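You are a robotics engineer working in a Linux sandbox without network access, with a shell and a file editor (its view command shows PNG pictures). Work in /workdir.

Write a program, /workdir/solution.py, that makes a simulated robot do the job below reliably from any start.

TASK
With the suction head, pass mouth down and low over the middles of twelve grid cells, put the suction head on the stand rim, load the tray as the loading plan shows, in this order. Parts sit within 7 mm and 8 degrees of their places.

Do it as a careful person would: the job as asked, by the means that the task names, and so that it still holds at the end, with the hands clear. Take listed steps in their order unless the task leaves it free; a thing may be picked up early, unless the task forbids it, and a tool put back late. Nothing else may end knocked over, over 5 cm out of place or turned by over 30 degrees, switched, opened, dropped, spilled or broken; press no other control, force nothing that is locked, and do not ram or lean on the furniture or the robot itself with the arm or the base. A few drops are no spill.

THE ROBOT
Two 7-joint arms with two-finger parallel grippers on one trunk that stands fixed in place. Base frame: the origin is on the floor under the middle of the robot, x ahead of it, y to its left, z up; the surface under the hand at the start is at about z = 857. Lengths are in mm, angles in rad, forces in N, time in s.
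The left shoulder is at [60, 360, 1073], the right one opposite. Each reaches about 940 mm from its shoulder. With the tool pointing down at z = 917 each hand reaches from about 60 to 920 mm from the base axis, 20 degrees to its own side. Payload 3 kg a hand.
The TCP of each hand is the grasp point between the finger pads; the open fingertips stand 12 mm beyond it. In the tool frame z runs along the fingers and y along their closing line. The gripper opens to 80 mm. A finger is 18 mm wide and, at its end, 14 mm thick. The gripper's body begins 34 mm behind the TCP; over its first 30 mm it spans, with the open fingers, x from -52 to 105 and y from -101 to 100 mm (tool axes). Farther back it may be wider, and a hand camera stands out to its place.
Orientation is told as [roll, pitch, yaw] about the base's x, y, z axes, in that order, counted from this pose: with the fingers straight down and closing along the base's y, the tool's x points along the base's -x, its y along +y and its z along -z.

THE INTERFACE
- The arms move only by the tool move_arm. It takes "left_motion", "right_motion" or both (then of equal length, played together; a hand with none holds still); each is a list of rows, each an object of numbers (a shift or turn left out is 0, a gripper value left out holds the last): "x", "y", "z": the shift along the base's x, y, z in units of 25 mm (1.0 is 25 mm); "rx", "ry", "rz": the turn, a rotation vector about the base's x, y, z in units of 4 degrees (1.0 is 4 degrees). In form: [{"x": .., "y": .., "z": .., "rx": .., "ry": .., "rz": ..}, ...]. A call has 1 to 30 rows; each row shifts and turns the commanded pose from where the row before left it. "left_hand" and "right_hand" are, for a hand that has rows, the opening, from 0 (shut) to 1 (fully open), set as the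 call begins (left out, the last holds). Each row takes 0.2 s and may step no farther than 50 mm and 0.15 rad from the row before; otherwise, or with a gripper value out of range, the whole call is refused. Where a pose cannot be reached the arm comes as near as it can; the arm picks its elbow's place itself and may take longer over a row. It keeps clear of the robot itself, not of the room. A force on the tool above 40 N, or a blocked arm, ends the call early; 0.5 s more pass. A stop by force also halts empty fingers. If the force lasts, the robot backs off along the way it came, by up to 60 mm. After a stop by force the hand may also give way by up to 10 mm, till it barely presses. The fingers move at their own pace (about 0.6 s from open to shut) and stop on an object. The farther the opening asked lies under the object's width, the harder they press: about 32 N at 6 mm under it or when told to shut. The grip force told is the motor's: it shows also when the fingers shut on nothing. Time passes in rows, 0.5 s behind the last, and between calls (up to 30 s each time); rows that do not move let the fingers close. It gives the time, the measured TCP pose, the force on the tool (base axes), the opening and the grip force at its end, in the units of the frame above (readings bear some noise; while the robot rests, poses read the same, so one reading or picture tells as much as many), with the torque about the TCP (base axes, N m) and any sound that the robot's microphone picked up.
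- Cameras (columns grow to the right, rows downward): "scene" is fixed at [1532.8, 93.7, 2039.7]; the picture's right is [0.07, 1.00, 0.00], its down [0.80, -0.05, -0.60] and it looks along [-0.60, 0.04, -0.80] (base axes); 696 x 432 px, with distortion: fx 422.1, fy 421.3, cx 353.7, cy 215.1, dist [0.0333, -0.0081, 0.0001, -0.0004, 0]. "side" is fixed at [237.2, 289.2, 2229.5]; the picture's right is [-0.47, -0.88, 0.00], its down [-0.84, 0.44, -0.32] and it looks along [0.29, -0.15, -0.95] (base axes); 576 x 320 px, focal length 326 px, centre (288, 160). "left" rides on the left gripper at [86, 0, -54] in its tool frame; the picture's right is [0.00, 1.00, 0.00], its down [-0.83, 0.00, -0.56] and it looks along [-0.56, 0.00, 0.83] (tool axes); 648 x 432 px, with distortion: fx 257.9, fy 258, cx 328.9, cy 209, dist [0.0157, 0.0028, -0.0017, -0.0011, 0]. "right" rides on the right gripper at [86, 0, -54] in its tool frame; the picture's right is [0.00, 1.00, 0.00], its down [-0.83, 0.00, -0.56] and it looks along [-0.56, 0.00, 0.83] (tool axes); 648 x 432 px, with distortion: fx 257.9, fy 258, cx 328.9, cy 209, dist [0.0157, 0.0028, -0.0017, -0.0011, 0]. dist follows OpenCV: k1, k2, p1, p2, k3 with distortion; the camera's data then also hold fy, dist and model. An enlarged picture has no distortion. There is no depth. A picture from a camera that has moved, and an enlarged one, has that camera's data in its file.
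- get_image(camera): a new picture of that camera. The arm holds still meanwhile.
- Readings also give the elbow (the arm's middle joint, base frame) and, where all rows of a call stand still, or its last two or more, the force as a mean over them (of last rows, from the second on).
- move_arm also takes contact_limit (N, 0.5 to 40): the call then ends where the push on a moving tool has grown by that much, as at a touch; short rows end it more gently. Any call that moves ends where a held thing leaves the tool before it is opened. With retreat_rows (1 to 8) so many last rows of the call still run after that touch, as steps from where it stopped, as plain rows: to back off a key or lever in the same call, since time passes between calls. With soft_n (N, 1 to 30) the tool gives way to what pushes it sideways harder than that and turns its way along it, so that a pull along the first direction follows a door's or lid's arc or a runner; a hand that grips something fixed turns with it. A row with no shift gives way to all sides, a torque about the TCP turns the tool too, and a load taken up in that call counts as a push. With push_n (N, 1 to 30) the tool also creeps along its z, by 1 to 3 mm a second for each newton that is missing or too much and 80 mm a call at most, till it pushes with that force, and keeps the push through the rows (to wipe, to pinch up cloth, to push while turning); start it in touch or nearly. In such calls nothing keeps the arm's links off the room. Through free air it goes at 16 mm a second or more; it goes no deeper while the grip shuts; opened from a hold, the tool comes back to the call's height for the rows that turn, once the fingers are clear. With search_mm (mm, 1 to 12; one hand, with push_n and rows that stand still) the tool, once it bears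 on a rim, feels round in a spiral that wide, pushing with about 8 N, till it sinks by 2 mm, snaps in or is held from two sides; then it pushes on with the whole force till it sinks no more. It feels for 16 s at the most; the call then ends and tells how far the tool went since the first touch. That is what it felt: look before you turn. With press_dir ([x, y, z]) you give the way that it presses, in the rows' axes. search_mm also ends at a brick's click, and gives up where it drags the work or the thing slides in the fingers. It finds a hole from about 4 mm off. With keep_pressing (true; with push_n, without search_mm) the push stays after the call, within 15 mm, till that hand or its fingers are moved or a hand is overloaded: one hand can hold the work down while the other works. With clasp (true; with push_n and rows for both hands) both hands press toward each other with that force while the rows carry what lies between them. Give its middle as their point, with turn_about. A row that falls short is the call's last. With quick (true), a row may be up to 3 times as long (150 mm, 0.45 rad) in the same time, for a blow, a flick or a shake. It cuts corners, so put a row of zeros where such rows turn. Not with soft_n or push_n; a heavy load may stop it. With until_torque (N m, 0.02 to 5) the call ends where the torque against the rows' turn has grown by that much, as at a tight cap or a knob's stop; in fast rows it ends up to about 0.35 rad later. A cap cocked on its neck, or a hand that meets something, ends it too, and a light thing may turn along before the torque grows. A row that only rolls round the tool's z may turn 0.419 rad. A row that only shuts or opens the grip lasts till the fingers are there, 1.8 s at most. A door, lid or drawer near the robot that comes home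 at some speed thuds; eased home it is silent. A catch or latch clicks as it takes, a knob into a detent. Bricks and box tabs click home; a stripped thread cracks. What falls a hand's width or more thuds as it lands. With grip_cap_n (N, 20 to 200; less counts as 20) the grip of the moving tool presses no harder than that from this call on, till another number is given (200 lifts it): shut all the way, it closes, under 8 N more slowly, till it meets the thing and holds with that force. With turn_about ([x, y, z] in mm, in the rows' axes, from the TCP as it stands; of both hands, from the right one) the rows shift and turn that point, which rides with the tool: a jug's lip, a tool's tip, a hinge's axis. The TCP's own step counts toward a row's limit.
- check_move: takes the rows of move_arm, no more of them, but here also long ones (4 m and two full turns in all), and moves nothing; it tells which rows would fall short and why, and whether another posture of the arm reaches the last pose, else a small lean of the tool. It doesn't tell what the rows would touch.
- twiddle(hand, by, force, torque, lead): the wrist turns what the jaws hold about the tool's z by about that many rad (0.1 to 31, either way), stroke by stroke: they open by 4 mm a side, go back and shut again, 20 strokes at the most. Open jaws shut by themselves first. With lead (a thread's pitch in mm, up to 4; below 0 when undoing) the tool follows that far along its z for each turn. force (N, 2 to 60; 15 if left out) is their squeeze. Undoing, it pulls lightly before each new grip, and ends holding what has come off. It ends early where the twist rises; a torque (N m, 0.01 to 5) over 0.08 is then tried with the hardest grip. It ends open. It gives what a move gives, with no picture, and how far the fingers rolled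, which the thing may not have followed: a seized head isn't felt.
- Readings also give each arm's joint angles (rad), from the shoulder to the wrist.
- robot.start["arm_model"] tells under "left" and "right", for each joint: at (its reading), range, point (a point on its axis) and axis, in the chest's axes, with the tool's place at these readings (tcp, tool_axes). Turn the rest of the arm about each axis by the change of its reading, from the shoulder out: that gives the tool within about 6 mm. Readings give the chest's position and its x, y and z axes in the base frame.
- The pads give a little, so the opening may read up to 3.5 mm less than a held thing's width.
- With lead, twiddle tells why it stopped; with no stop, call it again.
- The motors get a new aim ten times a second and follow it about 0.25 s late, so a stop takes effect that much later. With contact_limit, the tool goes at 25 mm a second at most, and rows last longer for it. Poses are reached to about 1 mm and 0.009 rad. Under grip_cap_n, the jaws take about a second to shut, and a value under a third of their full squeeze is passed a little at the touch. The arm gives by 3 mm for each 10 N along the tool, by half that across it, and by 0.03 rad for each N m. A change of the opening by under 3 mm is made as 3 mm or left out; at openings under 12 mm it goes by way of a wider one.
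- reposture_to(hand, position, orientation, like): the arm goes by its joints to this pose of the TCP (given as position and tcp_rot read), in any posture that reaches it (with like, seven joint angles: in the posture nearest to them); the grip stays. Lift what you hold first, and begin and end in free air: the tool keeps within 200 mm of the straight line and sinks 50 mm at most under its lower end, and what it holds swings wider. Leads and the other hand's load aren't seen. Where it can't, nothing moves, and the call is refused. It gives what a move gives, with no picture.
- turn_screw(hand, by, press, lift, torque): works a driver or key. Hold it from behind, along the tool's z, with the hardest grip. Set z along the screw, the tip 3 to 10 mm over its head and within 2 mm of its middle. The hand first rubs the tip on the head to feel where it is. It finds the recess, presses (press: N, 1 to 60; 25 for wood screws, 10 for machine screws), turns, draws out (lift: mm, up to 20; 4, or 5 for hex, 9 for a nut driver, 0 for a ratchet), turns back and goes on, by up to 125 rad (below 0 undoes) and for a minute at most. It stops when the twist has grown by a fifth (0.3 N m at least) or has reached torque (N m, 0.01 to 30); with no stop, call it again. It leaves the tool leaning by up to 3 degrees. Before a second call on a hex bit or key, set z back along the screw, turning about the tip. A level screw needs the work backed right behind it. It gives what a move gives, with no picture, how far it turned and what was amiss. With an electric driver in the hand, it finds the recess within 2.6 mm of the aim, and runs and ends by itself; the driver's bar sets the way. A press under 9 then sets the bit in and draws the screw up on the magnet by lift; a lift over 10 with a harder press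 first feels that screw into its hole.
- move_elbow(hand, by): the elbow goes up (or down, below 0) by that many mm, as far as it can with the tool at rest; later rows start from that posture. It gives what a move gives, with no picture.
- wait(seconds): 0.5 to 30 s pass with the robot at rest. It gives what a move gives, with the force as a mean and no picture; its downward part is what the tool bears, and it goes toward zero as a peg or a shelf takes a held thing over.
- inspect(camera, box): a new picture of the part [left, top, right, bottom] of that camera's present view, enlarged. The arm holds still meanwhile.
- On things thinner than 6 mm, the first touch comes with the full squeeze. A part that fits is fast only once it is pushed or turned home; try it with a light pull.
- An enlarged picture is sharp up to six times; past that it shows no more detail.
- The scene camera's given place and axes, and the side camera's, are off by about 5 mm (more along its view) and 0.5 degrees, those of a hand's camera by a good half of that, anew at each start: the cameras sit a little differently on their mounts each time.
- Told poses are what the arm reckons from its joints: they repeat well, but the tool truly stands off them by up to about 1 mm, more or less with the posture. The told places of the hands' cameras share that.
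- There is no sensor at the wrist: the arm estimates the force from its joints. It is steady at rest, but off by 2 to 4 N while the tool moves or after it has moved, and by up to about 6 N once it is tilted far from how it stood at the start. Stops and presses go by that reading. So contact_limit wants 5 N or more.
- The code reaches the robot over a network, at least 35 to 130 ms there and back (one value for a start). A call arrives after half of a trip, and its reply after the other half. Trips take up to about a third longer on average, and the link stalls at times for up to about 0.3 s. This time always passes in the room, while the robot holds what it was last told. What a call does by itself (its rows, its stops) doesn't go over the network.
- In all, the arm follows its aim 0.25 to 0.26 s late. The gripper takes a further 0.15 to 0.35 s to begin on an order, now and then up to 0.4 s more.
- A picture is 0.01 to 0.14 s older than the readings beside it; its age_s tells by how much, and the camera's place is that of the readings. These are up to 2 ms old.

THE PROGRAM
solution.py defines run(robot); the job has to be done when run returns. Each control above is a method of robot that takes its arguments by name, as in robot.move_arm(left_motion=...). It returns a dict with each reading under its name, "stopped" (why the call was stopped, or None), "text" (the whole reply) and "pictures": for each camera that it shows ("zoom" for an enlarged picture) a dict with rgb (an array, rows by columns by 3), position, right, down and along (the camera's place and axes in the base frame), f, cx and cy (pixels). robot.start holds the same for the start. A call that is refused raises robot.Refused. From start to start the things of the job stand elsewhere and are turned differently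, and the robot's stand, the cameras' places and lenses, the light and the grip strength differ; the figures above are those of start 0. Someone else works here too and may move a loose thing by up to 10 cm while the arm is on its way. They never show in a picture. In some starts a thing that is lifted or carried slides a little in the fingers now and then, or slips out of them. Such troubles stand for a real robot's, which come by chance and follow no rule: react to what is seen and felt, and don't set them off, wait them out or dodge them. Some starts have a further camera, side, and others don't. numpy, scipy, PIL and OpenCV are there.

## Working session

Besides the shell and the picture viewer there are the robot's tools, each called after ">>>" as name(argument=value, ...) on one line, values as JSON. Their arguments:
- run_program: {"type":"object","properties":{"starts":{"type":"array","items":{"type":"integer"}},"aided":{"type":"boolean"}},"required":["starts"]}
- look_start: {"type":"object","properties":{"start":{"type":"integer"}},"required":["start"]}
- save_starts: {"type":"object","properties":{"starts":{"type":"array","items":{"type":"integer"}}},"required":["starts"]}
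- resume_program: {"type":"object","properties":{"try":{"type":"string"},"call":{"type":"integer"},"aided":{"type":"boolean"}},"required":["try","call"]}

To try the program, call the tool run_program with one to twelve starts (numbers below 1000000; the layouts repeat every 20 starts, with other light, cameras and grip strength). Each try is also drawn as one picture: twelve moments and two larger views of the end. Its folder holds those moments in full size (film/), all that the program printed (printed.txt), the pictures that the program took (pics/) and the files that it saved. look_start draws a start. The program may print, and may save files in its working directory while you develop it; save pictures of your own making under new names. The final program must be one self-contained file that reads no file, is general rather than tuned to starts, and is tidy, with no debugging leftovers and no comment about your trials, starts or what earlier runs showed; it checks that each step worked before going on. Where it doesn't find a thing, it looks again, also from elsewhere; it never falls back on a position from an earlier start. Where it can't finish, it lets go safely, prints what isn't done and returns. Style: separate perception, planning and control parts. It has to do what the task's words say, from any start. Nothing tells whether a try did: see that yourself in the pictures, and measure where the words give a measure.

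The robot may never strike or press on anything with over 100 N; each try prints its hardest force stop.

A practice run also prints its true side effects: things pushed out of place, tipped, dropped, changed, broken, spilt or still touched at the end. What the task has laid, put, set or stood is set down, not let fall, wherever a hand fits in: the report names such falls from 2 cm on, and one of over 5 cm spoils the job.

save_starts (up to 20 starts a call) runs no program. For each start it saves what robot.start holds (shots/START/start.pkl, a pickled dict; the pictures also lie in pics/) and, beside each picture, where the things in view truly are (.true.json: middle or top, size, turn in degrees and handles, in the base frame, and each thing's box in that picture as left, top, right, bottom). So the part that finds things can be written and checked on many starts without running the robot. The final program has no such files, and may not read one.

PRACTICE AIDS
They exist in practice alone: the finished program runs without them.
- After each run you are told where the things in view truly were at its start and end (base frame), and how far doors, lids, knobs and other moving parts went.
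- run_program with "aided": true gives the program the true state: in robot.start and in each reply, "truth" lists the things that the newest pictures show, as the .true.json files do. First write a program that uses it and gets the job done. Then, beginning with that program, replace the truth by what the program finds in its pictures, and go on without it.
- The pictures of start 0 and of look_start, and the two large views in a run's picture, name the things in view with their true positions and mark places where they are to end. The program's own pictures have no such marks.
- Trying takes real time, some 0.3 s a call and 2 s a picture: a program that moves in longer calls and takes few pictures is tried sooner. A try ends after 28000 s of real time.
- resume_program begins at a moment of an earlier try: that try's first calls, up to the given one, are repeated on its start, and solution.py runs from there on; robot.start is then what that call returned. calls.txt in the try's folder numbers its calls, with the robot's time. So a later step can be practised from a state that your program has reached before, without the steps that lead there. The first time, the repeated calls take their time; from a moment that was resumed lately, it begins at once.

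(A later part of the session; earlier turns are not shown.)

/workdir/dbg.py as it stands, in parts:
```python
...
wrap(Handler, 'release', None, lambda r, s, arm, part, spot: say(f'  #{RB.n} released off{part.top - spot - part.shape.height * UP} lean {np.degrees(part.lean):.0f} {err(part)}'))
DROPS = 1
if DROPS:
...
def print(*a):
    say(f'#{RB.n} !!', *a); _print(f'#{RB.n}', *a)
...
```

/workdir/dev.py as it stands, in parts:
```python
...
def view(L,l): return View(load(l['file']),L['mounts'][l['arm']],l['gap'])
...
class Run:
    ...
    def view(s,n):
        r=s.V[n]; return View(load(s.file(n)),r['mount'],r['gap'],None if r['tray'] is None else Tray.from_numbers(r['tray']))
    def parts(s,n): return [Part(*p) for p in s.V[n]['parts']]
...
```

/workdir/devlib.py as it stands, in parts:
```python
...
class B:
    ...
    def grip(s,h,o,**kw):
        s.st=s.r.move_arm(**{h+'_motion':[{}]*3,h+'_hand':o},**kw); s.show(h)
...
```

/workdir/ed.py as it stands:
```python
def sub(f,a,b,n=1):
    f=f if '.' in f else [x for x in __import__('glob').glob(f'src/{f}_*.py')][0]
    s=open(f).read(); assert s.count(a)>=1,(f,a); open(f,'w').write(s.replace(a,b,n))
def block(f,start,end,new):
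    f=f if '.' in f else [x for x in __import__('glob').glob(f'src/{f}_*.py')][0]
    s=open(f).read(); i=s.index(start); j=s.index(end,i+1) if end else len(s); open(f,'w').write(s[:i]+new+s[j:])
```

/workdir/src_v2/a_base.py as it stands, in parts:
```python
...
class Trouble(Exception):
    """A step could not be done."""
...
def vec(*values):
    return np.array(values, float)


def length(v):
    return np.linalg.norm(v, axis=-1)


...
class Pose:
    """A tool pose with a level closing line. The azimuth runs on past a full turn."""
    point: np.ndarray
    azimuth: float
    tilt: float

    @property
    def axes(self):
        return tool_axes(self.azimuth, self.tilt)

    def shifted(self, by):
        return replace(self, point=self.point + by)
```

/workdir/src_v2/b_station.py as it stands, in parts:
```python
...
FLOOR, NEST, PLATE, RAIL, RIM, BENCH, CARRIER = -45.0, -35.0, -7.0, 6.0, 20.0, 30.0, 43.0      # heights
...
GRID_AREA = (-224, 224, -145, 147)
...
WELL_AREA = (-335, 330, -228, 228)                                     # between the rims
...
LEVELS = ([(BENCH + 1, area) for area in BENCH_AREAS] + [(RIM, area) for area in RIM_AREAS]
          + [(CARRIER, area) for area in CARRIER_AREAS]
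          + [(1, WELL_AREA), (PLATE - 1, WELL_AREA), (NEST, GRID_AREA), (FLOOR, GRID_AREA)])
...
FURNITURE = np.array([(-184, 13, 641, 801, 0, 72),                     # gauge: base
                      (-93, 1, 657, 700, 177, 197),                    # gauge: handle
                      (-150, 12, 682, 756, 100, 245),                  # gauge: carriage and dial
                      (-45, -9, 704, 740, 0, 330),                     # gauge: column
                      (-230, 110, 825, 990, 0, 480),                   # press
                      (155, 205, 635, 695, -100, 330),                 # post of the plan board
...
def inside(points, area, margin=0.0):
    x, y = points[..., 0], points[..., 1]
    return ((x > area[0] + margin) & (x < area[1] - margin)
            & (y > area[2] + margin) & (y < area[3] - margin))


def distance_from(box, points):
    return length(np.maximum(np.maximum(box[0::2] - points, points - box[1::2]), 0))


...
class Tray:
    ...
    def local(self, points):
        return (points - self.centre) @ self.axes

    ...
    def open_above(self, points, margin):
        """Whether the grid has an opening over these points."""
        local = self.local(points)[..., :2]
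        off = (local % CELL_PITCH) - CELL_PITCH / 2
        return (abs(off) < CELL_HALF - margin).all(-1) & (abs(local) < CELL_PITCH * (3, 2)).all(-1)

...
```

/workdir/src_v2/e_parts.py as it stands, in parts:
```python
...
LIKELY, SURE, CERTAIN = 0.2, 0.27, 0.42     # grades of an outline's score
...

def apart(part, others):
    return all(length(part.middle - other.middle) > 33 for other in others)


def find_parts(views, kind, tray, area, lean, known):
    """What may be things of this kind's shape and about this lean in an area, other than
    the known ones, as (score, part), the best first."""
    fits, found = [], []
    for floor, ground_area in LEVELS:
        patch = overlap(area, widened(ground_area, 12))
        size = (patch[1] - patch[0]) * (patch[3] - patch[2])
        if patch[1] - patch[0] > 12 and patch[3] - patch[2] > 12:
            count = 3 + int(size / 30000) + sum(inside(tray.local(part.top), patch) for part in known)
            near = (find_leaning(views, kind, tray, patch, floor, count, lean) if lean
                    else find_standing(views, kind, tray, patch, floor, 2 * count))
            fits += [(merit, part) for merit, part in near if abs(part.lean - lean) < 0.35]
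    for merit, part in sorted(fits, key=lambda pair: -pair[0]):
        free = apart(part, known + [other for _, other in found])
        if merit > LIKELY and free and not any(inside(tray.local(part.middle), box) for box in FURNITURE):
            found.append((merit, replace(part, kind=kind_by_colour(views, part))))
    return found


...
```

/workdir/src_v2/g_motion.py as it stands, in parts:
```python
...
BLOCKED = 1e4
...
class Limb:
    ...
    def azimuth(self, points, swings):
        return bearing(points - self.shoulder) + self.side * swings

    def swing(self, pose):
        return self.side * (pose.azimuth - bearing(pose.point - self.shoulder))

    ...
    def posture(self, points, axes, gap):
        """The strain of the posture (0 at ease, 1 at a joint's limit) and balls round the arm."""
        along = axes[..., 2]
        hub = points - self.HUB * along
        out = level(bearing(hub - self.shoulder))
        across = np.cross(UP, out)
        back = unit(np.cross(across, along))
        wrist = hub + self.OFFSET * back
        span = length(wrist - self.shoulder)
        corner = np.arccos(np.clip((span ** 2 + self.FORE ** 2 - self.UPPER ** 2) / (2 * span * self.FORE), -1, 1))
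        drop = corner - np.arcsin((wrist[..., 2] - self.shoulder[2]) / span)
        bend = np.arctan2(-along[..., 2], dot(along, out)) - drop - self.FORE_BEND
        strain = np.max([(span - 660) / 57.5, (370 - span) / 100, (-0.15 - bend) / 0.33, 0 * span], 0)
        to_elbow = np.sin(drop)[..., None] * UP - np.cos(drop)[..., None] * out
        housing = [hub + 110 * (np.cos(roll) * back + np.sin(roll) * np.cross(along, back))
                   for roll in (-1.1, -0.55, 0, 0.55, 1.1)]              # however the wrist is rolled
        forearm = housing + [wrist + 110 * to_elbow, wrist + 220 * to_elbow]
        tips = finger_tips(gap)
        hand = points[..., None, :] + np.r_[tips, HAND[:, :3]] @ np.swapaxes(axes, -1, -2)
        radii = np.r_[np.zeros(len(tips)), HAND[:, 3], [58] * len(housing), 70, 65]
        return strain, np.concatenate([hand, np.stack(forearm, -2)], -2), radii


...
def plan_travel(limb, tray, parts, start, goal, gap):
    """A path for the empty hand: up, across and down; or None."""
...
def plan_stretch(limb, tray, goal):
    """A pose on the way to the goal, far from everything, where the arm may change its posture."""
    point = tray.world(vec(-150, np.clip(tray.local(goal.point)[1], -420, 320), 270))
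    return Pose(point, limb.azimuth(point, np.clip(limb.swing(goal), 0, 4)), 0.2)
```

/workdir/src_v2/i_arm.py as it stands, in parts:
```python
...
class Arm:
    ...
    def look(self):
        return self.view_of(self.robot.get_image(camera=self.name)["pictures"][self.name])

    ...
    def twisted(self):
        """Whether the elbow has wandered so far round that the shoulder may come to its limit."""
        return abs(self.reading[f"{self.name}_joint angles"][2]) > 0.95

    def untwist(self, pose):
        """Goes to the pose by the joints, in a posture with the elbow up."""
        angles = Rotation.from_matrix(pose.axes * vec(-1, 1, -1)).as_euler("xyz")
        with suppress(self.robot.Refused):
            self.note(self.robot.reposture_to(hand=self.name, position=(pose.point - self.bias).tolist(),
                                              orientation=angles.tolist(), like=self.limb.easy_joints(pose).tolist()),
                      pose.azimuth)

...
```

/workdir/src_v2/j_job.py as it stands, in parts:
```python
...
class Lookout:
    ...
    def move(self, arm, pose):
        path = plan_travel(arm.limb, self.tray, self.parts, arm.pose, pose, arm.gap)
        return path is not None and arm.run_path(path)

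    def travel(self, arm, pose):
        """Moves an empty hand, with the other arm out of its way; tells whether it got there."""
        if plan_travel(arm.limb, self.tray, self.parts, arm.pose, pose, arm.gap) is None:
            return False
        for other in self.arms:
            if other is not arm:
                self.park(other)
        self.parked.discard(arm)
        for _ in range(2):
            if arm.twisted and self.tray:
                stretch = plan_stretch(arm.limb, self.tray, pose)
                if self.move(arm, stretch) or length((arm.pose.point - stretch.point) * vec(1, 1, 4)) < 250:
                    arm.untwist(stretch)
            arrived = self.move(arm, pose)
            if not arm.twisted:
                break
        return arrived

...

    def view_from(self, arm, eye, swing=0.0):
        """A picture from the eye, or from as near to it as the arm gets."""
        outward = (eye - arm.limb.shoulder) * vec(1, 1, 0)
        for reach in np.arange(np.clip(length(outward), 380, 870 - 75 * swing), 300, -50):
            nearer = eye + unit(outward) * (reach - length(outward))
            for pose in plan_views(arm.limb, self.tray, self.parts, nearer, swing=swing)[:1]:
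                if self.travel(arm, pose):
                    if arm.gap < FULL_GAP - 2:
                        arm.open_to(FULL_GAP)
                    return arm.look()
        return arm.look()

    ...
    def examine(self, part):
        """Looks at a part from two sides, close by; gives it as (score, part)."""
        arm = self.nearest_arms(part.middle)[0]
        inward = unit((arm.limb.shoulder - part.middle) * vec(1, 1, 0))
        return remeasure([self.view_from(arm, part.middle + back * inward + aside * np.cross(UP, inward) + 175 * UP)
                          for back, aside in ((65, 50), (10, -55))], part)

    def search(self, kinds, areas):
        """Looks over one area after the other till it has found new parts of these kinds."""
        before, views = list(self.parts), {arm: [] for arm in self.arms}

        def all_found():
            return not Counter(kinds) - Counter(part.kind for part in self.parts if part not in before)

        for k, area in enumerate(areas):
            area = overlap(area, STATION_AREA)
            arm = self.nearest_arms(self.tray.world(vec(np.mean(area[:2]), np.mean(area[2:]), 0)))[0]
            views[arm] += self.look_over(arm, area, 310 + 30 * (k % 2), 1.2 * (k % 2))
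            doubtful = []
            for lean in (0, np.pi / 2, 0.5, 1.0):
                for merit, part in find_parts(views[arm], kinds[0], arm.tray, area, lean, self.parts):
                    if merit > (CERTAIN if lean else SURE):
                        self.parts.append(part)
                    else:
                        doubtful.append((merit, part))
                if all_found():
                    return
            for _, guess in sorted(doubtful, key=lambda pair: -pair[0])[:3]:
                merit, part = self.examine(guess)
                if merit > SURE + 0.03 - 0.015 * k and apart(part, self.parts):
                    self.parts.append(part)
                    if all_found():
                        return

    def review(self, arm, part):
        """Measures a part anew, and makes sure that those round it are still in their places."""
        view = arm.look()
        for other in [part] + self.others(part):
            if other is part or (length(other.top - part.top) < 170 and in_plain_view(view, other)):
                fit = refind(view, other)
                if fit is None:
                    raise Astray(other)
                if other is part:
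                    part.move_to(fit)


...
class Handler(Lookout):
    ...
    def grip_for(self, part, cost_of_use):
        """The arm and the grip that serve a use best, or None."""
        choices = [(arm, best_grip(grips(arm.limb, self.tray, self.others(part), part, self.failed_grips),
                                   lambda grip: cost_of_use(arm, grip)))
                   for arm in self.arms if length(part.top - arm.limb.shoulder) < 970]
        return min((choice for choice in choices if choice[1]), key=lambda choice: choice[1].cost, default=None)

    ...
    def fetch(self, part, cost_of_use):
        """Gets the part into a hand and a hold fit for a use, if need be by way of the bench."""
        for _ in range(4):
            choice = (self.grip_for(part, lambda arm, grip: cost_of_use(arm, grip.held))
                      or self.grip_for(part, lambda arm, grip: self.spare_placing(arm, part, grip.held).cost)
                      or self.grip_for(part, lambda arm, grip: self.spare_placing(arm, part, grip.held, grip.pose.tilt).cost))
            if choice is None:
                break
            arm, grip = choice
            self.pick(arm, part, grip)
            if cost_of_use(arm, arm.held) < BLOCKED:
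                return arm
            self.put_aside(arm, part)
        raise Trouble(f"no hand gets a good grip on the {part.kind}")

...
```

```bash
cd /workdir && python - <<'E'
from ed import *
sub('e','''def apart(part, others):
    return all(length(part.middle - other.middle) > 33 for other in others)
''','''def apart(part, others):
    return all(length(part.spine[:, None] - other.spine).min() > 24 for other in others)


def could_be(tray, part):
    """Whether the station leaves room for the part, and gives it something to rest on."""
    spine = tray.local(part.spine)
    in_bars = inside(spine, GRID_AREA, 15) & (spine[:, 2] < 0) & ~tray.open_above(part.spine, 8)
    in_furniture = any(distance_from(box, spine).min() < 5 for box in FURNITURE)
    rests = any(abs(part.bottom - tray.centre[2] - floor) < 11 and inside(spine, area, -15).any() for floor, area in LEVELS)
    return rests and not in_furniture and not in_bars.any()
''')
sub('b','''    @property
    def lean(self):''','''    @property
    def spine(self):
        return np.linspace(self.top, self.foot, 7)[1::2]

    @property
    def lean(self):''')
sub('e','''        if patch[1] - patch[0] > 12 and patch[3] - patch[2] > 12:
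            count = 3 + int(size / 30000) + sum(''','''        if min(patch[1] - patch[0], patch[3] - patch[2]) > 12 and (floor > NEST or lean < 1.2):
            count = 3 + int(size / (30000 if floor >= RIM else 12000)) + sum(''')
sub('e','''        free = apart(part, known + [other for _, other in found])
        if merit > LIKELY and free and not any(inside(tray.local(part.middle), box) for box in FURNITURE):
''','''        if merit > LIKELY and could_be(tray, part) and apart(part, known + [other for _, other in found]):
''')
block('j','''            doubtful = []
''','''    def review(''','''            doubtful = []
            for lean, worth_a_look in ((0, SURE + 0.05), (np.pi / 2, CERTAIN), (0.5, CERTAIN), (1.0, LIKELY)):
                for merit, part in find_parts(views[arm], kinds[0], arm.tray, area, lean, self.parts):
                    in_well = inside(self.tray.local(part.middle), WELL_AREA)
                    if merit > (CERTAIN if lean else SURE) and not in_well:
                        self.parts.append(part)
                    else:
                        doubtful.append((merit, part))
                doubtful.sort(key=lambda pair: -pair[0])
                for _ in range(4):
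                    if doubtful and doubtful[0][0] > worth_a_look and not all_found():
                        self.verify(doubtful.pop(0)[1], SURE + 0.04 - 0.015 * k)
                if all_found():
                    return

    def verify(self, guess, bar):
        """Takes a doubtful find for real if it stands up to a closer look."""
        if apart(guess, self.parts):
            merit, part = self.examine(guess)
            if merit > bar and could_be(self.tray, part) and apart(part, self.parts):
                self.parts.append(part)

''')
block('j','''    def travel(self''','''    def view_from''','''    def straighten(self, arm, goal):
        """Gives an arm that has wound itself up an easy posture again, high over the tray."""
        stretch = plan_stretch(arm.limb, self.tray, goal)
        for pose in (stretch, Pose(stretch.point, arm.limb.azimuth(stretch.point, 0), 0.8)):
            if self.move(arm, pose) or length((arm.pose.point - stretch.point) * vec(1, 1, 2.5)) < 250:
                arm.untwist(stretch)
                return

    def reach(self, arm, pose):
        for _ in range(2):
            if arm.twisted and self.tray:
                self.straighten(arm, pose)
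            arrived = self.move(arm, pose)
            if not arm.twisted:
                break
        return arrived

    def travel(self, arm, pose):
        """Moves an empty hand, with the other arm out of its way; tells whether it got there."""
        if plan_travel(arm.limb, self.tray, self.parts, arm.pose, pose, arm.gap) is None:
            return False
        for other in self.arms:
            if other is not arm:
                self.park(other)
        self.parked.discard(arm)
        return self.reach(arm, pose)

    def park(self, arm):
        point = arm.limb.shoulder + vec(390, arm.limb.side * 240, 110)
        poses = [Pose(point, arm.limb.azimuth(point, swing), 0.15) for swing in (np.clip(arm.limb.swing(arm.pose), 0.3, 4), 2.2)]
        if arm not in self.parked and not (self.move(arm, poses[0]) or any(self.reach(arm, pose) for pose in poses)):
            raise Trouble(f"no clear way for the {arm.name} hand")
        self.parked.add(arm)

''')
sub('i','''        """Whether the elbow has wandered so far round that the shoulder may come to its limit."""
        return abs(self.reading[f"{self.name}_joint angles"][2]) > 0.95
''','''        """Whether the elbow or the wrist has wandered so far round that a joint may come to its limit."""
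        angles = self.reading[f"{self.name}_joint angles"]
        return abs(angles[2]) > 0.95 or abs(angles[4]) > 1.55
''')
sub('g','(-0.15 - bend) / 0.33','(0.05 - bend) / 0.52')
sub('j','''        """Gets the part into a hand and a hold fit for a use, if need be by way of the bench."""
        for _ in range(4):
            choice = (self.grip_for(part, lambda arm, grip: cost_of_use(arm, grip.held))
''','''        """Gets the part into a hand and a hold fit for a use, if need be by way of the bench.
        A fallen part is stood up there first, as it cannot be taken precisely enough."""
        for _ in range(4):
            standing = part.lean < 0.3
            choice = (standing and self.grip_for(part, lambda arm, grip: cost_of_use(arm, grip.held))
''')
sub('j','if cost_of_use(arm, arm.held) < BLOCKED:','if standing and cost_of_use(arm, arm.held) < BLOCKED:')
E
cat > t41.py <<'E'
from dev import *
# replays the searches after the drops, offline
def truth(r):
    T=r['truth']; return [t for t in (T['things'] if isinstance(T,dict) else T) if 'centre' in t and ('blank' in t['name'] or 'bush' in t['name']) and 'carrier' not in t['name']]
for d,n,area in (('019_start3',151,(-193,57,23,273)),('019_start3',237,(-426,-176,-48,202)),('019_start3',421,(-193,57,51,301)),('019_start3',454,(-224,26,-156,94)),('019_start12',290,(-369,-119,-70,180)),('019_start3',382,(-148,102,-283,-33))):
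    R=Run(d); ns=[k for k in R.V if k<=n][-4:]; V=[R.view(k) for k in ns]; known=R.parts(n); T=[t for k in ns for t in truth(R.V[k])]
    for lean in (0,np.pi/2,0.5,1.0):
        t0=time.time(); F=find_parts(V,'bush' if n==382 else 'aluminium blank',V[0].tray,area,lean,known)
        print(d,n,f'{lean:.1f} {time.time()-t0:.0f}s',' '.join(f"{m:.2f}{'*' if min(length(p.middle-t['centre']) for t in T)<6 else ''}" for m,p in F),flush=True)
E
python t41.py
```

```text
019_start3 151 0.0 25s 
019_start3 151 1.6 18s 0.37* 0.24 0.22
019_start3 151 0.5 26s 
019_start3 151 1.0 36s 0.31 0.25 0.20
019_start3 237 0.0 18s 0.25
019_start3 237 1.6 15s 0.41* 0.24
019_start3 237 0.5 19s 0.26
019_start3 237 1.0 29s 
019_start3 421 0.0 21s 
019_start3 421 1.6 16s 0.43*
019_start3 421 0.5 26s 
019_start3 421 1.0 34s 0.26 0.24*
019_start3 454 0.0 34s 0.27 0.25 0.24 0.23 0.20
019_start3 454 1.6 20s 0.40 0.27 0.24 0.21
019_start3 454 0.5 40s 0.42*
019_start3 454 1.0 47s 0.21
019_start12 290 0.0 14s 0.46* 0.26 0.25 0.24
019_start12 290 1.6 17s 0.33 0.21
019_start12 290 0.5 22s 0.33
019_start12 290 1.0 30s 0.21
019_start3 382 0.0 59s 0.35*
Still running in the background as job /tmp/bash_jobs.1000/aa3dac4ca472 (pid 5647).
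```

```bash
cd /workdir && cat /tmp/bash_jobs.1000/aa3dac4ca472/rc; tail -20 /tmp/bash_jobs.1000/aa3dac4ca472/stdout; sed -i 's/^DROPS = 1/DROPS = 0/' dbg.py; grep -n "^DROPS" dbg.py; cat build.sh; wc -l src/*; ps aux | grep python | head
```

```text
019_start3 151 1.6 18s 0.37* 0.24 0.22
019_start3 151 0.5 26s 
019_start3 151 1.0 36s 0.31 0.25 0.20
019_start3 237 0.0 18s 0.25
019_start3 237 1.6 15s 0.41* 0.24
019_start3 237 0.5 19s 0.26
019_start3 237 1.0 29s 
019_start3 421 0.0 21s 
019_start3 421 1.6 16s 0.43*
019_start3 421 0.5 26s 
019_start3 421 1.0 34s 0.26 0.24*
019_start3 454 0.0 34s 0.27 0.25 0.24 0.23 0.20
019_start3 454 1.6 20s 0.40 0.27 0.24 0.21
019_start3 454 0.5 40s 0.42*
019_start3 454 1.0 47s 0.21
019_start12 290 0.0 14s 0.46* 0.26 0.25 0.24
019_start12 290 1.6 17s 0.33 0.21
019_start12 290 0.5 22s 0.33
019_start12 290 1.0 30s 0.21
019_start3 382 0.0 59s 0.35*
64:DROPS = 0
#!/bin/bash
# ./build.sh [final]
cd /workdir; out=""; for f in src/*.py; do cat $f | sed -e :a -e '/^\n*$/{$d;N;ba' -e '}'; echo; echo; done | sed -e :a -e '/^\n*$/{$d;N;ba' -e '}' > solution.py
[ "$1" = final ] || cat dbg.py >> solution.py
python -c "import ast;ast.parse(open('solution.py').read())"; wc -l solution.py
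   91 src/a_base.py
  194 src/b_station.py
  161 src/c_view.py
  113 src/d_tray.py
  260 src/e_parts.py
   54 src/f_plan.py
  189 src/g_motion.py
  202 src/h_transfer.py
  116 src/i_arm.py
  510 src/j_job.py
 1890 total
agent     5680  0.0  0.0   4320  2676 ?        S    23:33   0:00 grep pythoncat: /tmp/bash_jobs.1000/aa3dac4ca472/rc: No such file or directory
```

```bash
cd /workdir && cat src/a_base.py src/b_station.py src/c_view.py
```

```text
"""Sweeps a cell grid with a suction head, then loads the tray after its plan.

Lengths are in mm and angles in rad, in the robot's base frame unless said otherwise.
"""
from collections import Counter
from contextlib import suppress
from dataclasses import dataclass, replace
from itertools import product

import cv2
import numpy as np
from scipy import ndimage, sparse
from scipy.sparse.csgraph import dijkstra
from scipy.spatial.transform import Rotation

UP = np.array([0.0, 0.0, 1.0])


class Trouble(Exception):
    """A step could not be done."""


# =============================================================================
# Geometry
# =============================================================================

def vec(*values):
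    return np.array(values, float)


def length(v):
    return np.linalg.norm(v, axis=-1)


def unit(v):
    return v / np.maximum(length(v), 1e-9)[..., None]


def dot(a, b):
    return (a * b).sum(-1)


def turn(rotvec):
    return Rotation.from_rotvec(rotvec).as_matrix()


def level(azimuth):
    """The horizontal unit vector with this bearing."""
    return np.stack([np.cos(azimuth), np.sin(azimuth), np.zeros_like(azimuth)], -1)


def bearing(v):
    return np.arctan2(v[..., 1], v[..., 0])


def crosswise(axes):
    """Two unit vectors square to each axis and to each other."""
    first = unit(np.cross(axes, vec(0.62, 0.45, 0.64)))
    return first, np.cross(axes, first)


def lattice(*axes):
    """All combinations of the given values, one in each row."""
    return np.stack(np.meshgrid(*axes, indexing="ij"), -1).reshape(-1, len(axes)).astype(float)


def at_height(point, z):
    return vec(point[0], point[1], z)


def tool_axes(azimuth, tilt):
    """Axes (columns) of a tool that leans by tilt towards azimuth, its camera on that side."""
    azimuth, tilt = np.broadcast_arrays(np.asarray(azimuth, float), np.asarray(tilt, float))
    ahead, cos, sin = level(azimuth), np.cos(tilt)[..., None], np.sin(tilt)[..., None]
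    return np.stack([cos * ahead + sin * UP, np.cross(ahead, UP), sin * ahead - cos * UP], -1)


@dataclass
class Pose:
    """A tool pose with a level closing line. The azimuth runs on past a full turn."""
    point: np.ndarray
    azimuth: float
    tilt: float

    @property
    def axes(self):
        return tool_axes(self.azimuth, self.tilt)

    def shifted(self, by):
        return replace(self, point=self.point + by)

# =============================================================================
# What is known beforehand: the gripper, the parts, the tray and its station
# =============================================================================

# One finger in the tool frame, y counted from the face of its pad.
FINGER_PIECES = (lattice((-10, 10), (-1, 15.5), (-7, 11.5)),
                 np.r_[lattice((-10, 10), (7, 17), (-5,)), lattice((-12, 12), (11, 28), (-25,))],
                 lattice((-12, 12), (2, 28), (-25, -38)))
PAD_EDGES = np.array([[(8.55, 9.55, -3), (8.55, 9.4, 8)], [(6, 8.1, -5.4), (-6, 8.1, -5.4)],
                      [(8.55, 3, 10.1), (8.55, 8.5, 10.1)], [(-8.5, 3, -5.4), (-8.5, 7, -5.4)]])
FULL_GAP = 80.0


@dataclass(frozen=True)
class Shape:
    """A turned thing. Profile and rings (its sharp edges) are (radius, height over its foot)."""
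    profile: tuple
    rings: tuple
    grip_width: float
    grip_depth: float
    reversible: bool = False
    black: bool = False

    @property
    def height(self):
        return self.profile[-1][1]

    @property
    def radius(self):
        return max(radius for radius, _ in self.profile)


BLANK = Shape(profile=((17.5, 0), (17.5, 59), (16.9, 60)), rings=((17.5, 0.6), (17.2, 59.6)),
              grip_width=35, grip_depth=2, reversible=True)
BUSH = Shape(profile=((17.5, 0), (17.5, 35.8), (13, 39.5), (13, 57), (12.4, 58)),
             rings=((17.5, 0.6), (17.5, 24.3), (17.5, 35.8), (13.1, 39.7), (12.8, 57.4), (6, 58.3)),
             grip_width=26, grip_depth=1)
HEAD = Shape(profile=((26.5, 0), (27.7, 2), (27.3, 5), (21.5, 15), (14.8, 27), (13.1, 38), (13.5, 49.2),
                      (28.3, 49.3), (28.3, 59), (28.1, 60)),
             rings=((27.5, 0.6), (28.3, 49.3), (28.2, 59.6), (6.1, 64.6)),
             grip_width=56.5, grip_depth=3, black=True)
SHAPES = {"aluminium blank": BLANK, "brass blank": BLANK, "bush": BUSH, "ringed bush": BUSH,
          "suction head": HEAD}


@dataclass(eq=False)
class Part:
    kind: str
    top: np.ndarray
    axis: np.ndarray

    @property
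    def shape(self):
        return SHAPES[self.kind]

    @property
    def foot(self):
        return self.top - self.shape.height * self.axis

    @property
    def middle(self):
        return (self.top + self.foot) / 2

    @property
    def spine(self):
        return np.linspace(self.top, self.foot, 7)[1::2]

    @property
    def lean(self):
        return np.arccos(np.clip(self.axis[2], -1, 1))

    @property
    def bottom(self):
        return min(self.top[2], self.foot[2]) - self.shape.radius * np.sin(self.lean)

    def in_tool(self, point, axes):
        return Part(self.kind, (self.top - point) @ axes, self.axis @ axes)

    def in_room(self, point, axes):
        return Part(self.kind, point + axes @ self.top, axes @ self.axis)

    def move_to(self, other):
        self.top, self.axis = other.top, other.axis


# The station is drawn in the tray's frame: origin on top of the grid's middle, x away from
# the robot. Cells are (row from the front edge, column from the left).
CELLS = [(row, column) for row in range(6) for column in range(4)]
NEST_CELLS = [cell for cell in CELLS if cell[1] >= 2]
CELL_PITCH, CELL_HALF = vec(65.84, 64.39), vec(28.7, 28.5)
HOLE_PITCH, HOLE_RADIUS = vec(67.45, 65.0), 18.6
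FLOOR, NEST, PLATE, RAIL, RIM, BENCH, CARRIER = -45.0, -35.0, -7.0, 6.0, 20.0, 30.0, 43.0      # heights
# Areas are (x from, x to, y from, y to); boxes add (z from, z to).
GRID_AREA = (-224, 224, -145, 147)
PLATE_AREA = (-305, 280, -205, 205)                                    # round the grid
WELL_AREA = (-335, 330, -228, 228)                                     # between the rims
STAND_AREA = (-335, 400, -315, 315)
RIM_AREAS = ((-335, 400, -315, -230), (-335, 400, 230, 315))
BENCH_AREAS = ((-560, -335, -1000, 1000), (-560, 0, 315, 1000), (0, 110, 365, 1000),
               (-560, -228, -1000, -315), (-560, 115, -1000, -600))
CARRIER_AREAS = ((-260, 0, 340, 530), (-330, -60, -810, -610))
HOME_AREAS = {BLANK: (-440, 130, 290, 700), BUSH: (-540, 10, -820, -540), HEAD: (-270, 130, -330, -110)}
STATION_AREA = (-560, 260, -900, 900)
SPARE_AREA = (-470, -385, -520, 260)                                   # bare bench
LEVELS = ([(BENCH + 1, area) for area in BENCH_AREAS] + [(RIM, area) for area in RIM_AREAS]
          + [(CARRIER, area) for area in CARRIER_AREAS]
          + [(1, WELL_AREA), (PLATE - 1, WELL_AREA), (NEST, GRID_AREA), (FLOOR, GRID_AREA)])
HEAD_REST = vec(48, -273, RIM)
FURNITURE = np.array([(-184, 13, 641, 801, 0, 72),                     # gauge: base
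                      (-93, 1, 657, 700, 177, 197),                    # gauge: handle
                      (-150, 12, 682, 756, 100, 245),                  # gauge: carriage and dial
                      (-45, -9, 704, 740, 0, 330),                     # gauge: column
                      (-230, 110, 825, 990, 0, 480),                   # press
                      (155, 205, 635, 695, -100, 330),                 # post of the plan board
                      (-88, 85, -940, -712, 0, 108),                   # deburrer
                      (-28, 90, -712, -600, 0, 66),                    # socket and cable
                      (10, 75, -680, -625, 0, 88),                     # plug
                      (-395, -150, -990, -800, 0, 58)], float)         # scale
BOARD_MIDDLE, BOARD_AXES = vec(175, 658, 320), turn(0.32 * UP) @ turn(vec(0, 0.42, 0))
BOARD_BOX = vec(-10, 25, -195, 195, -160, 165)                         # the plan board, in its own axes


def inside(points, area, margin=0.0):
    x, y = points[..., 0], points[..., 1]
    return ((x > area[0] + margin) & (x < area[1] - margin)
            & (y > area[2] + margin) & (y < area[3] - margin))


def distance_from(box, points):
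    return length(np.maximum(np.maximum(box[0::2] - points, points - box[1::2]), 0))


def overlap(a, b):
    return max(a[0], b[0]), min(a[1], b[1]), max(a[2], b[2]), min(a[3], b[3])


def widened(area, margin):
    return np.add(area[:4], (-margin, margin, -margin, margin))


@dataclass
class Tray:
    """Where the grid is, and how far its two loose nest plates sit off their places."""
    centre: np.ndarray
    yaw: float
    nests: np.ndarray

    @classmethod
    def from_numbers(cls, numbers):
        return cls(numbers[:3], numbers[3] / 1000, numbers[4:8].reshape(2, 2))

    @property
    def numbers(self):
        return np.r_[self.centre, self.yaw * 1000, self.nests.ravel()]

    @property
    def axes(self):
        return turn(self.yaw * UP)

    def world(self, points):
        return self.centre + points @ self.axes.T

    def local(self, points):
        return (points - self.centre) @ self.axes

    def middles(self, cells):
        rows, columns = np.array(cells).T
        return self.world(np.c_[np.c_[rows - 2.5, 1.5 - columns] * CELL_PITCH, 0 * rows])

    def holes(self, cells):
        rows, columns = np.array(cells).T
        plates = np.c_[3 * (rows // 3) - 1.5, 0 * rows - 1] * CELL_PITCH + self.nests[rows // 3]
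        within = np.c_[rows % 3 - 1, 2.5 - columns] * HOLE_PITCH
        return self.world(np.c_[plates + within, 0 * rows + FLOOR])

    def seat(self, cell):
        """Where the foot of a part belongs in this cell."""
        return self.holes([cell])[0] if cell in NEST_CELLS else self.middles([cell])[0] + FLOOR * UP

    def open_above(self, points, margin):
        """Whether the grid has an opening over these points."""
        local = self.local(points)[..., :2]
        off = (local % CELL_PITCH) - CELL_PITCH / 2
        return (abs(off) < CELL_HALF - margin).all(-1) & (abs(local) < CELL_PITCH * (3, 2)).all(-1)

    def hides(self, points, eye):
        """Whether the grid or its nests may be in the way from the eye to these points."""
        depth = self.centre[2] - points[..., 2]
        if depth.max() <= 0:
            return depth > 0
        sight = eye - points
        at_grid = points + sight * (depth / sight[..., 2])[..., None]
        below = (depth > 0) & inside(self.local(at_grid), GRID_AREA)
        return below & ((depth > 2 - NEST) | ~self.open_above(at_grid, 0))
# =============================================================================
# Perception: pictures and their edges
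# =============================================================================

CAMERA_POINT = vec(86, 0, -53.5)                      # the hand camera in the tool frame
CAMERA_AXES = np.array([[0, 1, 0], [-0.8268, 0, -0.5625], [-0.5625, 0, 0.8268]]).T


def sample(image, pixels, interpolation=cv2.INTER_LINEAR):
    """The image's values at any array of pixel positions; zero outside it."""
    flat = pixels.reshape(-1, 2).astype(np.float32)
    padded = np.pad(flat, ((0, -len(flat) % 512), (0, 0))).reshape(-1, 512, 2)
    values = cv2.remap(image, padded, None, interpolation).reshape(-1, *image.shape[2:])
    return values[:len(flat)].reshape(pixels.shape[:-1] + image.shape[2:])


def blurred(image, sigma):
    return cv2.GaussianBlur(image, (0, 0), sigma)


def slopes(image):
    return [cv2.Scharr(image, -1, *way, scale=1 / 32) for way in ((1, 0), (0, 1))]


class Camera:
    """A hand camera at one moment: its lens, its place, and the tool that it rides on."""

    def __init__(self, picture, error):
        self.focal = vec(picture["f"], picture.get("fy", picture["f"]))
        self.centre = vec(picture["cx"], picture["cy"]) - 0.5
        self.dist = picture.get("dist", (0, 0, 0, 0, 0))
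        told = np.array([picture[k] for k in ("right", "down", "along")], float).T
        self.told = Rotation.from_matrix(told).as_matrix(), vec(*picture["position"])
        self.tool_axes = self.told[0] @ CAMERA_AXES.T
        self.tool_point = self.told[1] - self.tool_axes @ CAMERA_POINT
        self.mount(error)

    def mount(self, error):
        """Corrects the told place by a turn (mrad) and a shift, both in the camera's axes."""
        self.axes = self.told[0] @ turn(error[:3] / 1000)
        self.origin = self.told[1] + self.told[0] @ error[3:]

    def project(self, points):
        local = (points - self.origin) @ self.axes
        x, y = np.clip(np.moveaxis(local[..., :2] / np.maximum(local[..., 2:], 1e-3), -1, 0), -3, 3)
        k1, k2, p1, p2, k3 = self.dist
        r2 = x * x + y * y
        radial = 1 + r2 * (k1 + r2 * (k2 + r2 * k3))
        bent = np.stack([x * radial + 2 * p1 * x * y + p2 * (r2 + 2 * x * x),
                         y * radial + 2 * p2 * x * y + p1 * (r2 + 2 * y * y)], -1)
        return np.where(local[..., 2:] > 10, bent * self.focal + self.centre, -1e4)

    def from_tool(self, points):
        return self.tool_point + points @ self.tool_axes.T


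class View(Camera):
    """A picture with its edges, and a mask of where the hand does not hide the scene."""

    def __init__(self, picture, error, gap, tray=None):
        super().__init__(picture, error)
        self.gap, self.tray = gap, tray
        self.rgb = np.asarray(picture["rgb"], np.float32)
        fine = blurred(self.rgb, 0.9)
        self.slopes = slopes(fine)
        du, dv = slopes(fine - blurred(self.rgb, 3.0))
        energy = dot(du, du) + dot(dv, dv)
        self.noise = np.sqrt(np.percentile(energy, 30)) + 0.05
        scale = np.maximum(energy, 1.3 * blurred(energy, 2.0)) + (2.5 * self.noise) ** 2
        # The edges' direction as a doubled angle, of about unit length on a crisp edge.
        self.grains = {0: np.dstack([dot(du, du) - dot(dv, dv), 2 * dot(du, dv)]) / scale[..., None]}
        self.mask_hand()

    def mask_hand(self):
        self.clear = np.zeros(self.rgb.shape[:2], np.float32)
        self.clear[4:-4, 4:-4] = 1
        for side in (-1, 1):
            for piece in FINGER_PIECES:
                self.hide(self.from_tool((piece + vec(0, self.gap / 2, 0)) * vec(1, side, 1)))
        self.hide(self.from_tool(lattice((-30, 32), (-60, 60), (-35, -40))))

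    def hide(self, points):
        hull = cv2.convexHull(self.project(points).round().astype(np.int32))
        cv2.fillConvexPoly(self.clear, hull, 0.0)

    def hide_part(self, part):
        corners = lattice((-1, 1), (-1, 1), (0, 1)) * vec(part.shape.radius, part.shape.radius, part.shape.height)
        self.hide(part.foot + corners @ np.array([*crosswise(part.axis), part.axis]))

    def sees(self, points):
        return sample(self.clear, self.project(points)) > 0.5

    def trace(self, points, tangents):
        """The pixels of points on a line, and the line's normals in the picture."""
        pixels = self.project(points)
        along = unit(self.project(points + tangents) - pixels)
        return pixels, along[..., ::-1] * vec(1, -1)

    def grain(self, slack):
        """The edges' directions, smeared by about this many pixels."""
        slack = round(2 * slack) / 2
        if slack not in self.grains:
            self.grains[slack] = blurred(self.grains[0], slack) * float(np.hypot(1, slack))
        return self.grains[slack]

    def support(self, points, tangents, slack=0.0):
        """How well (0 to 1) the picture shows an edge at each point, whether the point is in
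        view, and the edge's direction as a complex number of doubled angle."""
        pixels, normals = self.trace(points, tangents)
        c, s = np.moveaxis(sample(self.grain(slack), pixels), -1, 0)
        direction = (normals[..., 0] + 1j * normals[..., 1]) ** 2
        agreement = c * direction.real + s * direction.imag
        return np.clip(2 * agreement - np.hypot(c, s), 0, 1), sample(self.clear, pixels) > 0.5, direction

    def find_edges(self, points, tangents, reach, polarity=0):
        """Looks across a line for its edge, within reach (mm). With polarity 1, only for one
        that is brighter to the left of the line. Gives pixels, normals and weights."""
        pixels, normals = self.trace(points, tangents)
        span = 1.0 + reach * self.focal[0] / length(points - self.origin)
        steps = np.linspace(-1, 1, 41)
        probes = pixels[:, None] + normals[:, None] * (span[:, None] * steps)[..., None]
        du, dv = (sample(slope, probes, cv2.INTER_CUBIC) for slope in self.slopes)
        u, v = normals[:, None, :1], normals[:, None, 1:]
        across, along = du * u + dv * v, du * v - dv * u
        strength = polarity * across.sum(-1) / np.sqrt(3) if polarity else length(across)
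        peak = (strength >= np.roll(strength, 1, 1)) & (strength >= np.roll(strength, -1, 1))
        peak &= (strength > 2.5 * length(along)) & (abs(steps) < 1)
        worth = np.where(peak, np.maximum(strength - 2 * self.noise, 0), 0)
        best = (np.sqrt(worth) * (1 - 0.6 * steps ** 2)).argmax(1)
        rows = np.arange(len(points))
        return probes[rows, best], normals, worth[rows, best] / (worth[rows, best] + 3 * self.noise)


def fit_edges(model, guess, prior, spread, reaches):
    """Adjusts a model's numbers till its lines lie on the pictures' edges.

    model(numbers) lists (view, points, tangents, usable, polarity); prior and spread tell
    what is known of the numbers beforehand. Gives the numbers, and for each entry of the
    list the share of its usable points that found their edge.
    """
    numbers, spread = np.array(guess, float), np.asarray(spread, float)
    for reach in reaches:
        lines = model(numbers)
        found = [view.find_edges(points, tangents, reach, polarity) for view, points, tangents, _, polarity in lines]
        pixels, normals, weights = (np.concatenate(part) for part in zip(*found))
        weights = weights * np.concatenate([line[3] for line in lines])

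        def offsets(entries):
            return dot(np.concatenate([view.project(points) for view, points, *_ in entries]) - pixels, normals)

        base = offsets(lines)
        gains = np.stack([(offsets(model(numbers + 0.01 * probe)) - base) / 0.01 for probe in np.diag(spread)], 1)
        change = np.zeros(len(numbers))
        for tolerance in np.geomspace(1 + reach, 0.4 + reach / 4, 6):
            trust = (weights / 0.7) ** 2 / (1 + ((base + gains @ change) / tolerance) ** 2) ** 1.5
            change = -np.linalg.solve(gains.T @ (trust[:, None] * gains) + np.eye(len(numbers)),
                                      gains.T @ (trust * base) + (numbers - prior) / spread)
        numbers = numbers + change * spread
    fitting = np.split((weights > 0.2) & (abs(base + gains @ change) < 1.2), np.cumsum([len(f[0]) for f in found]))
    return numbers, [fits.sum() / max(line[3].sum(), 1) for fits, line in zip(fitting, lines)]
```

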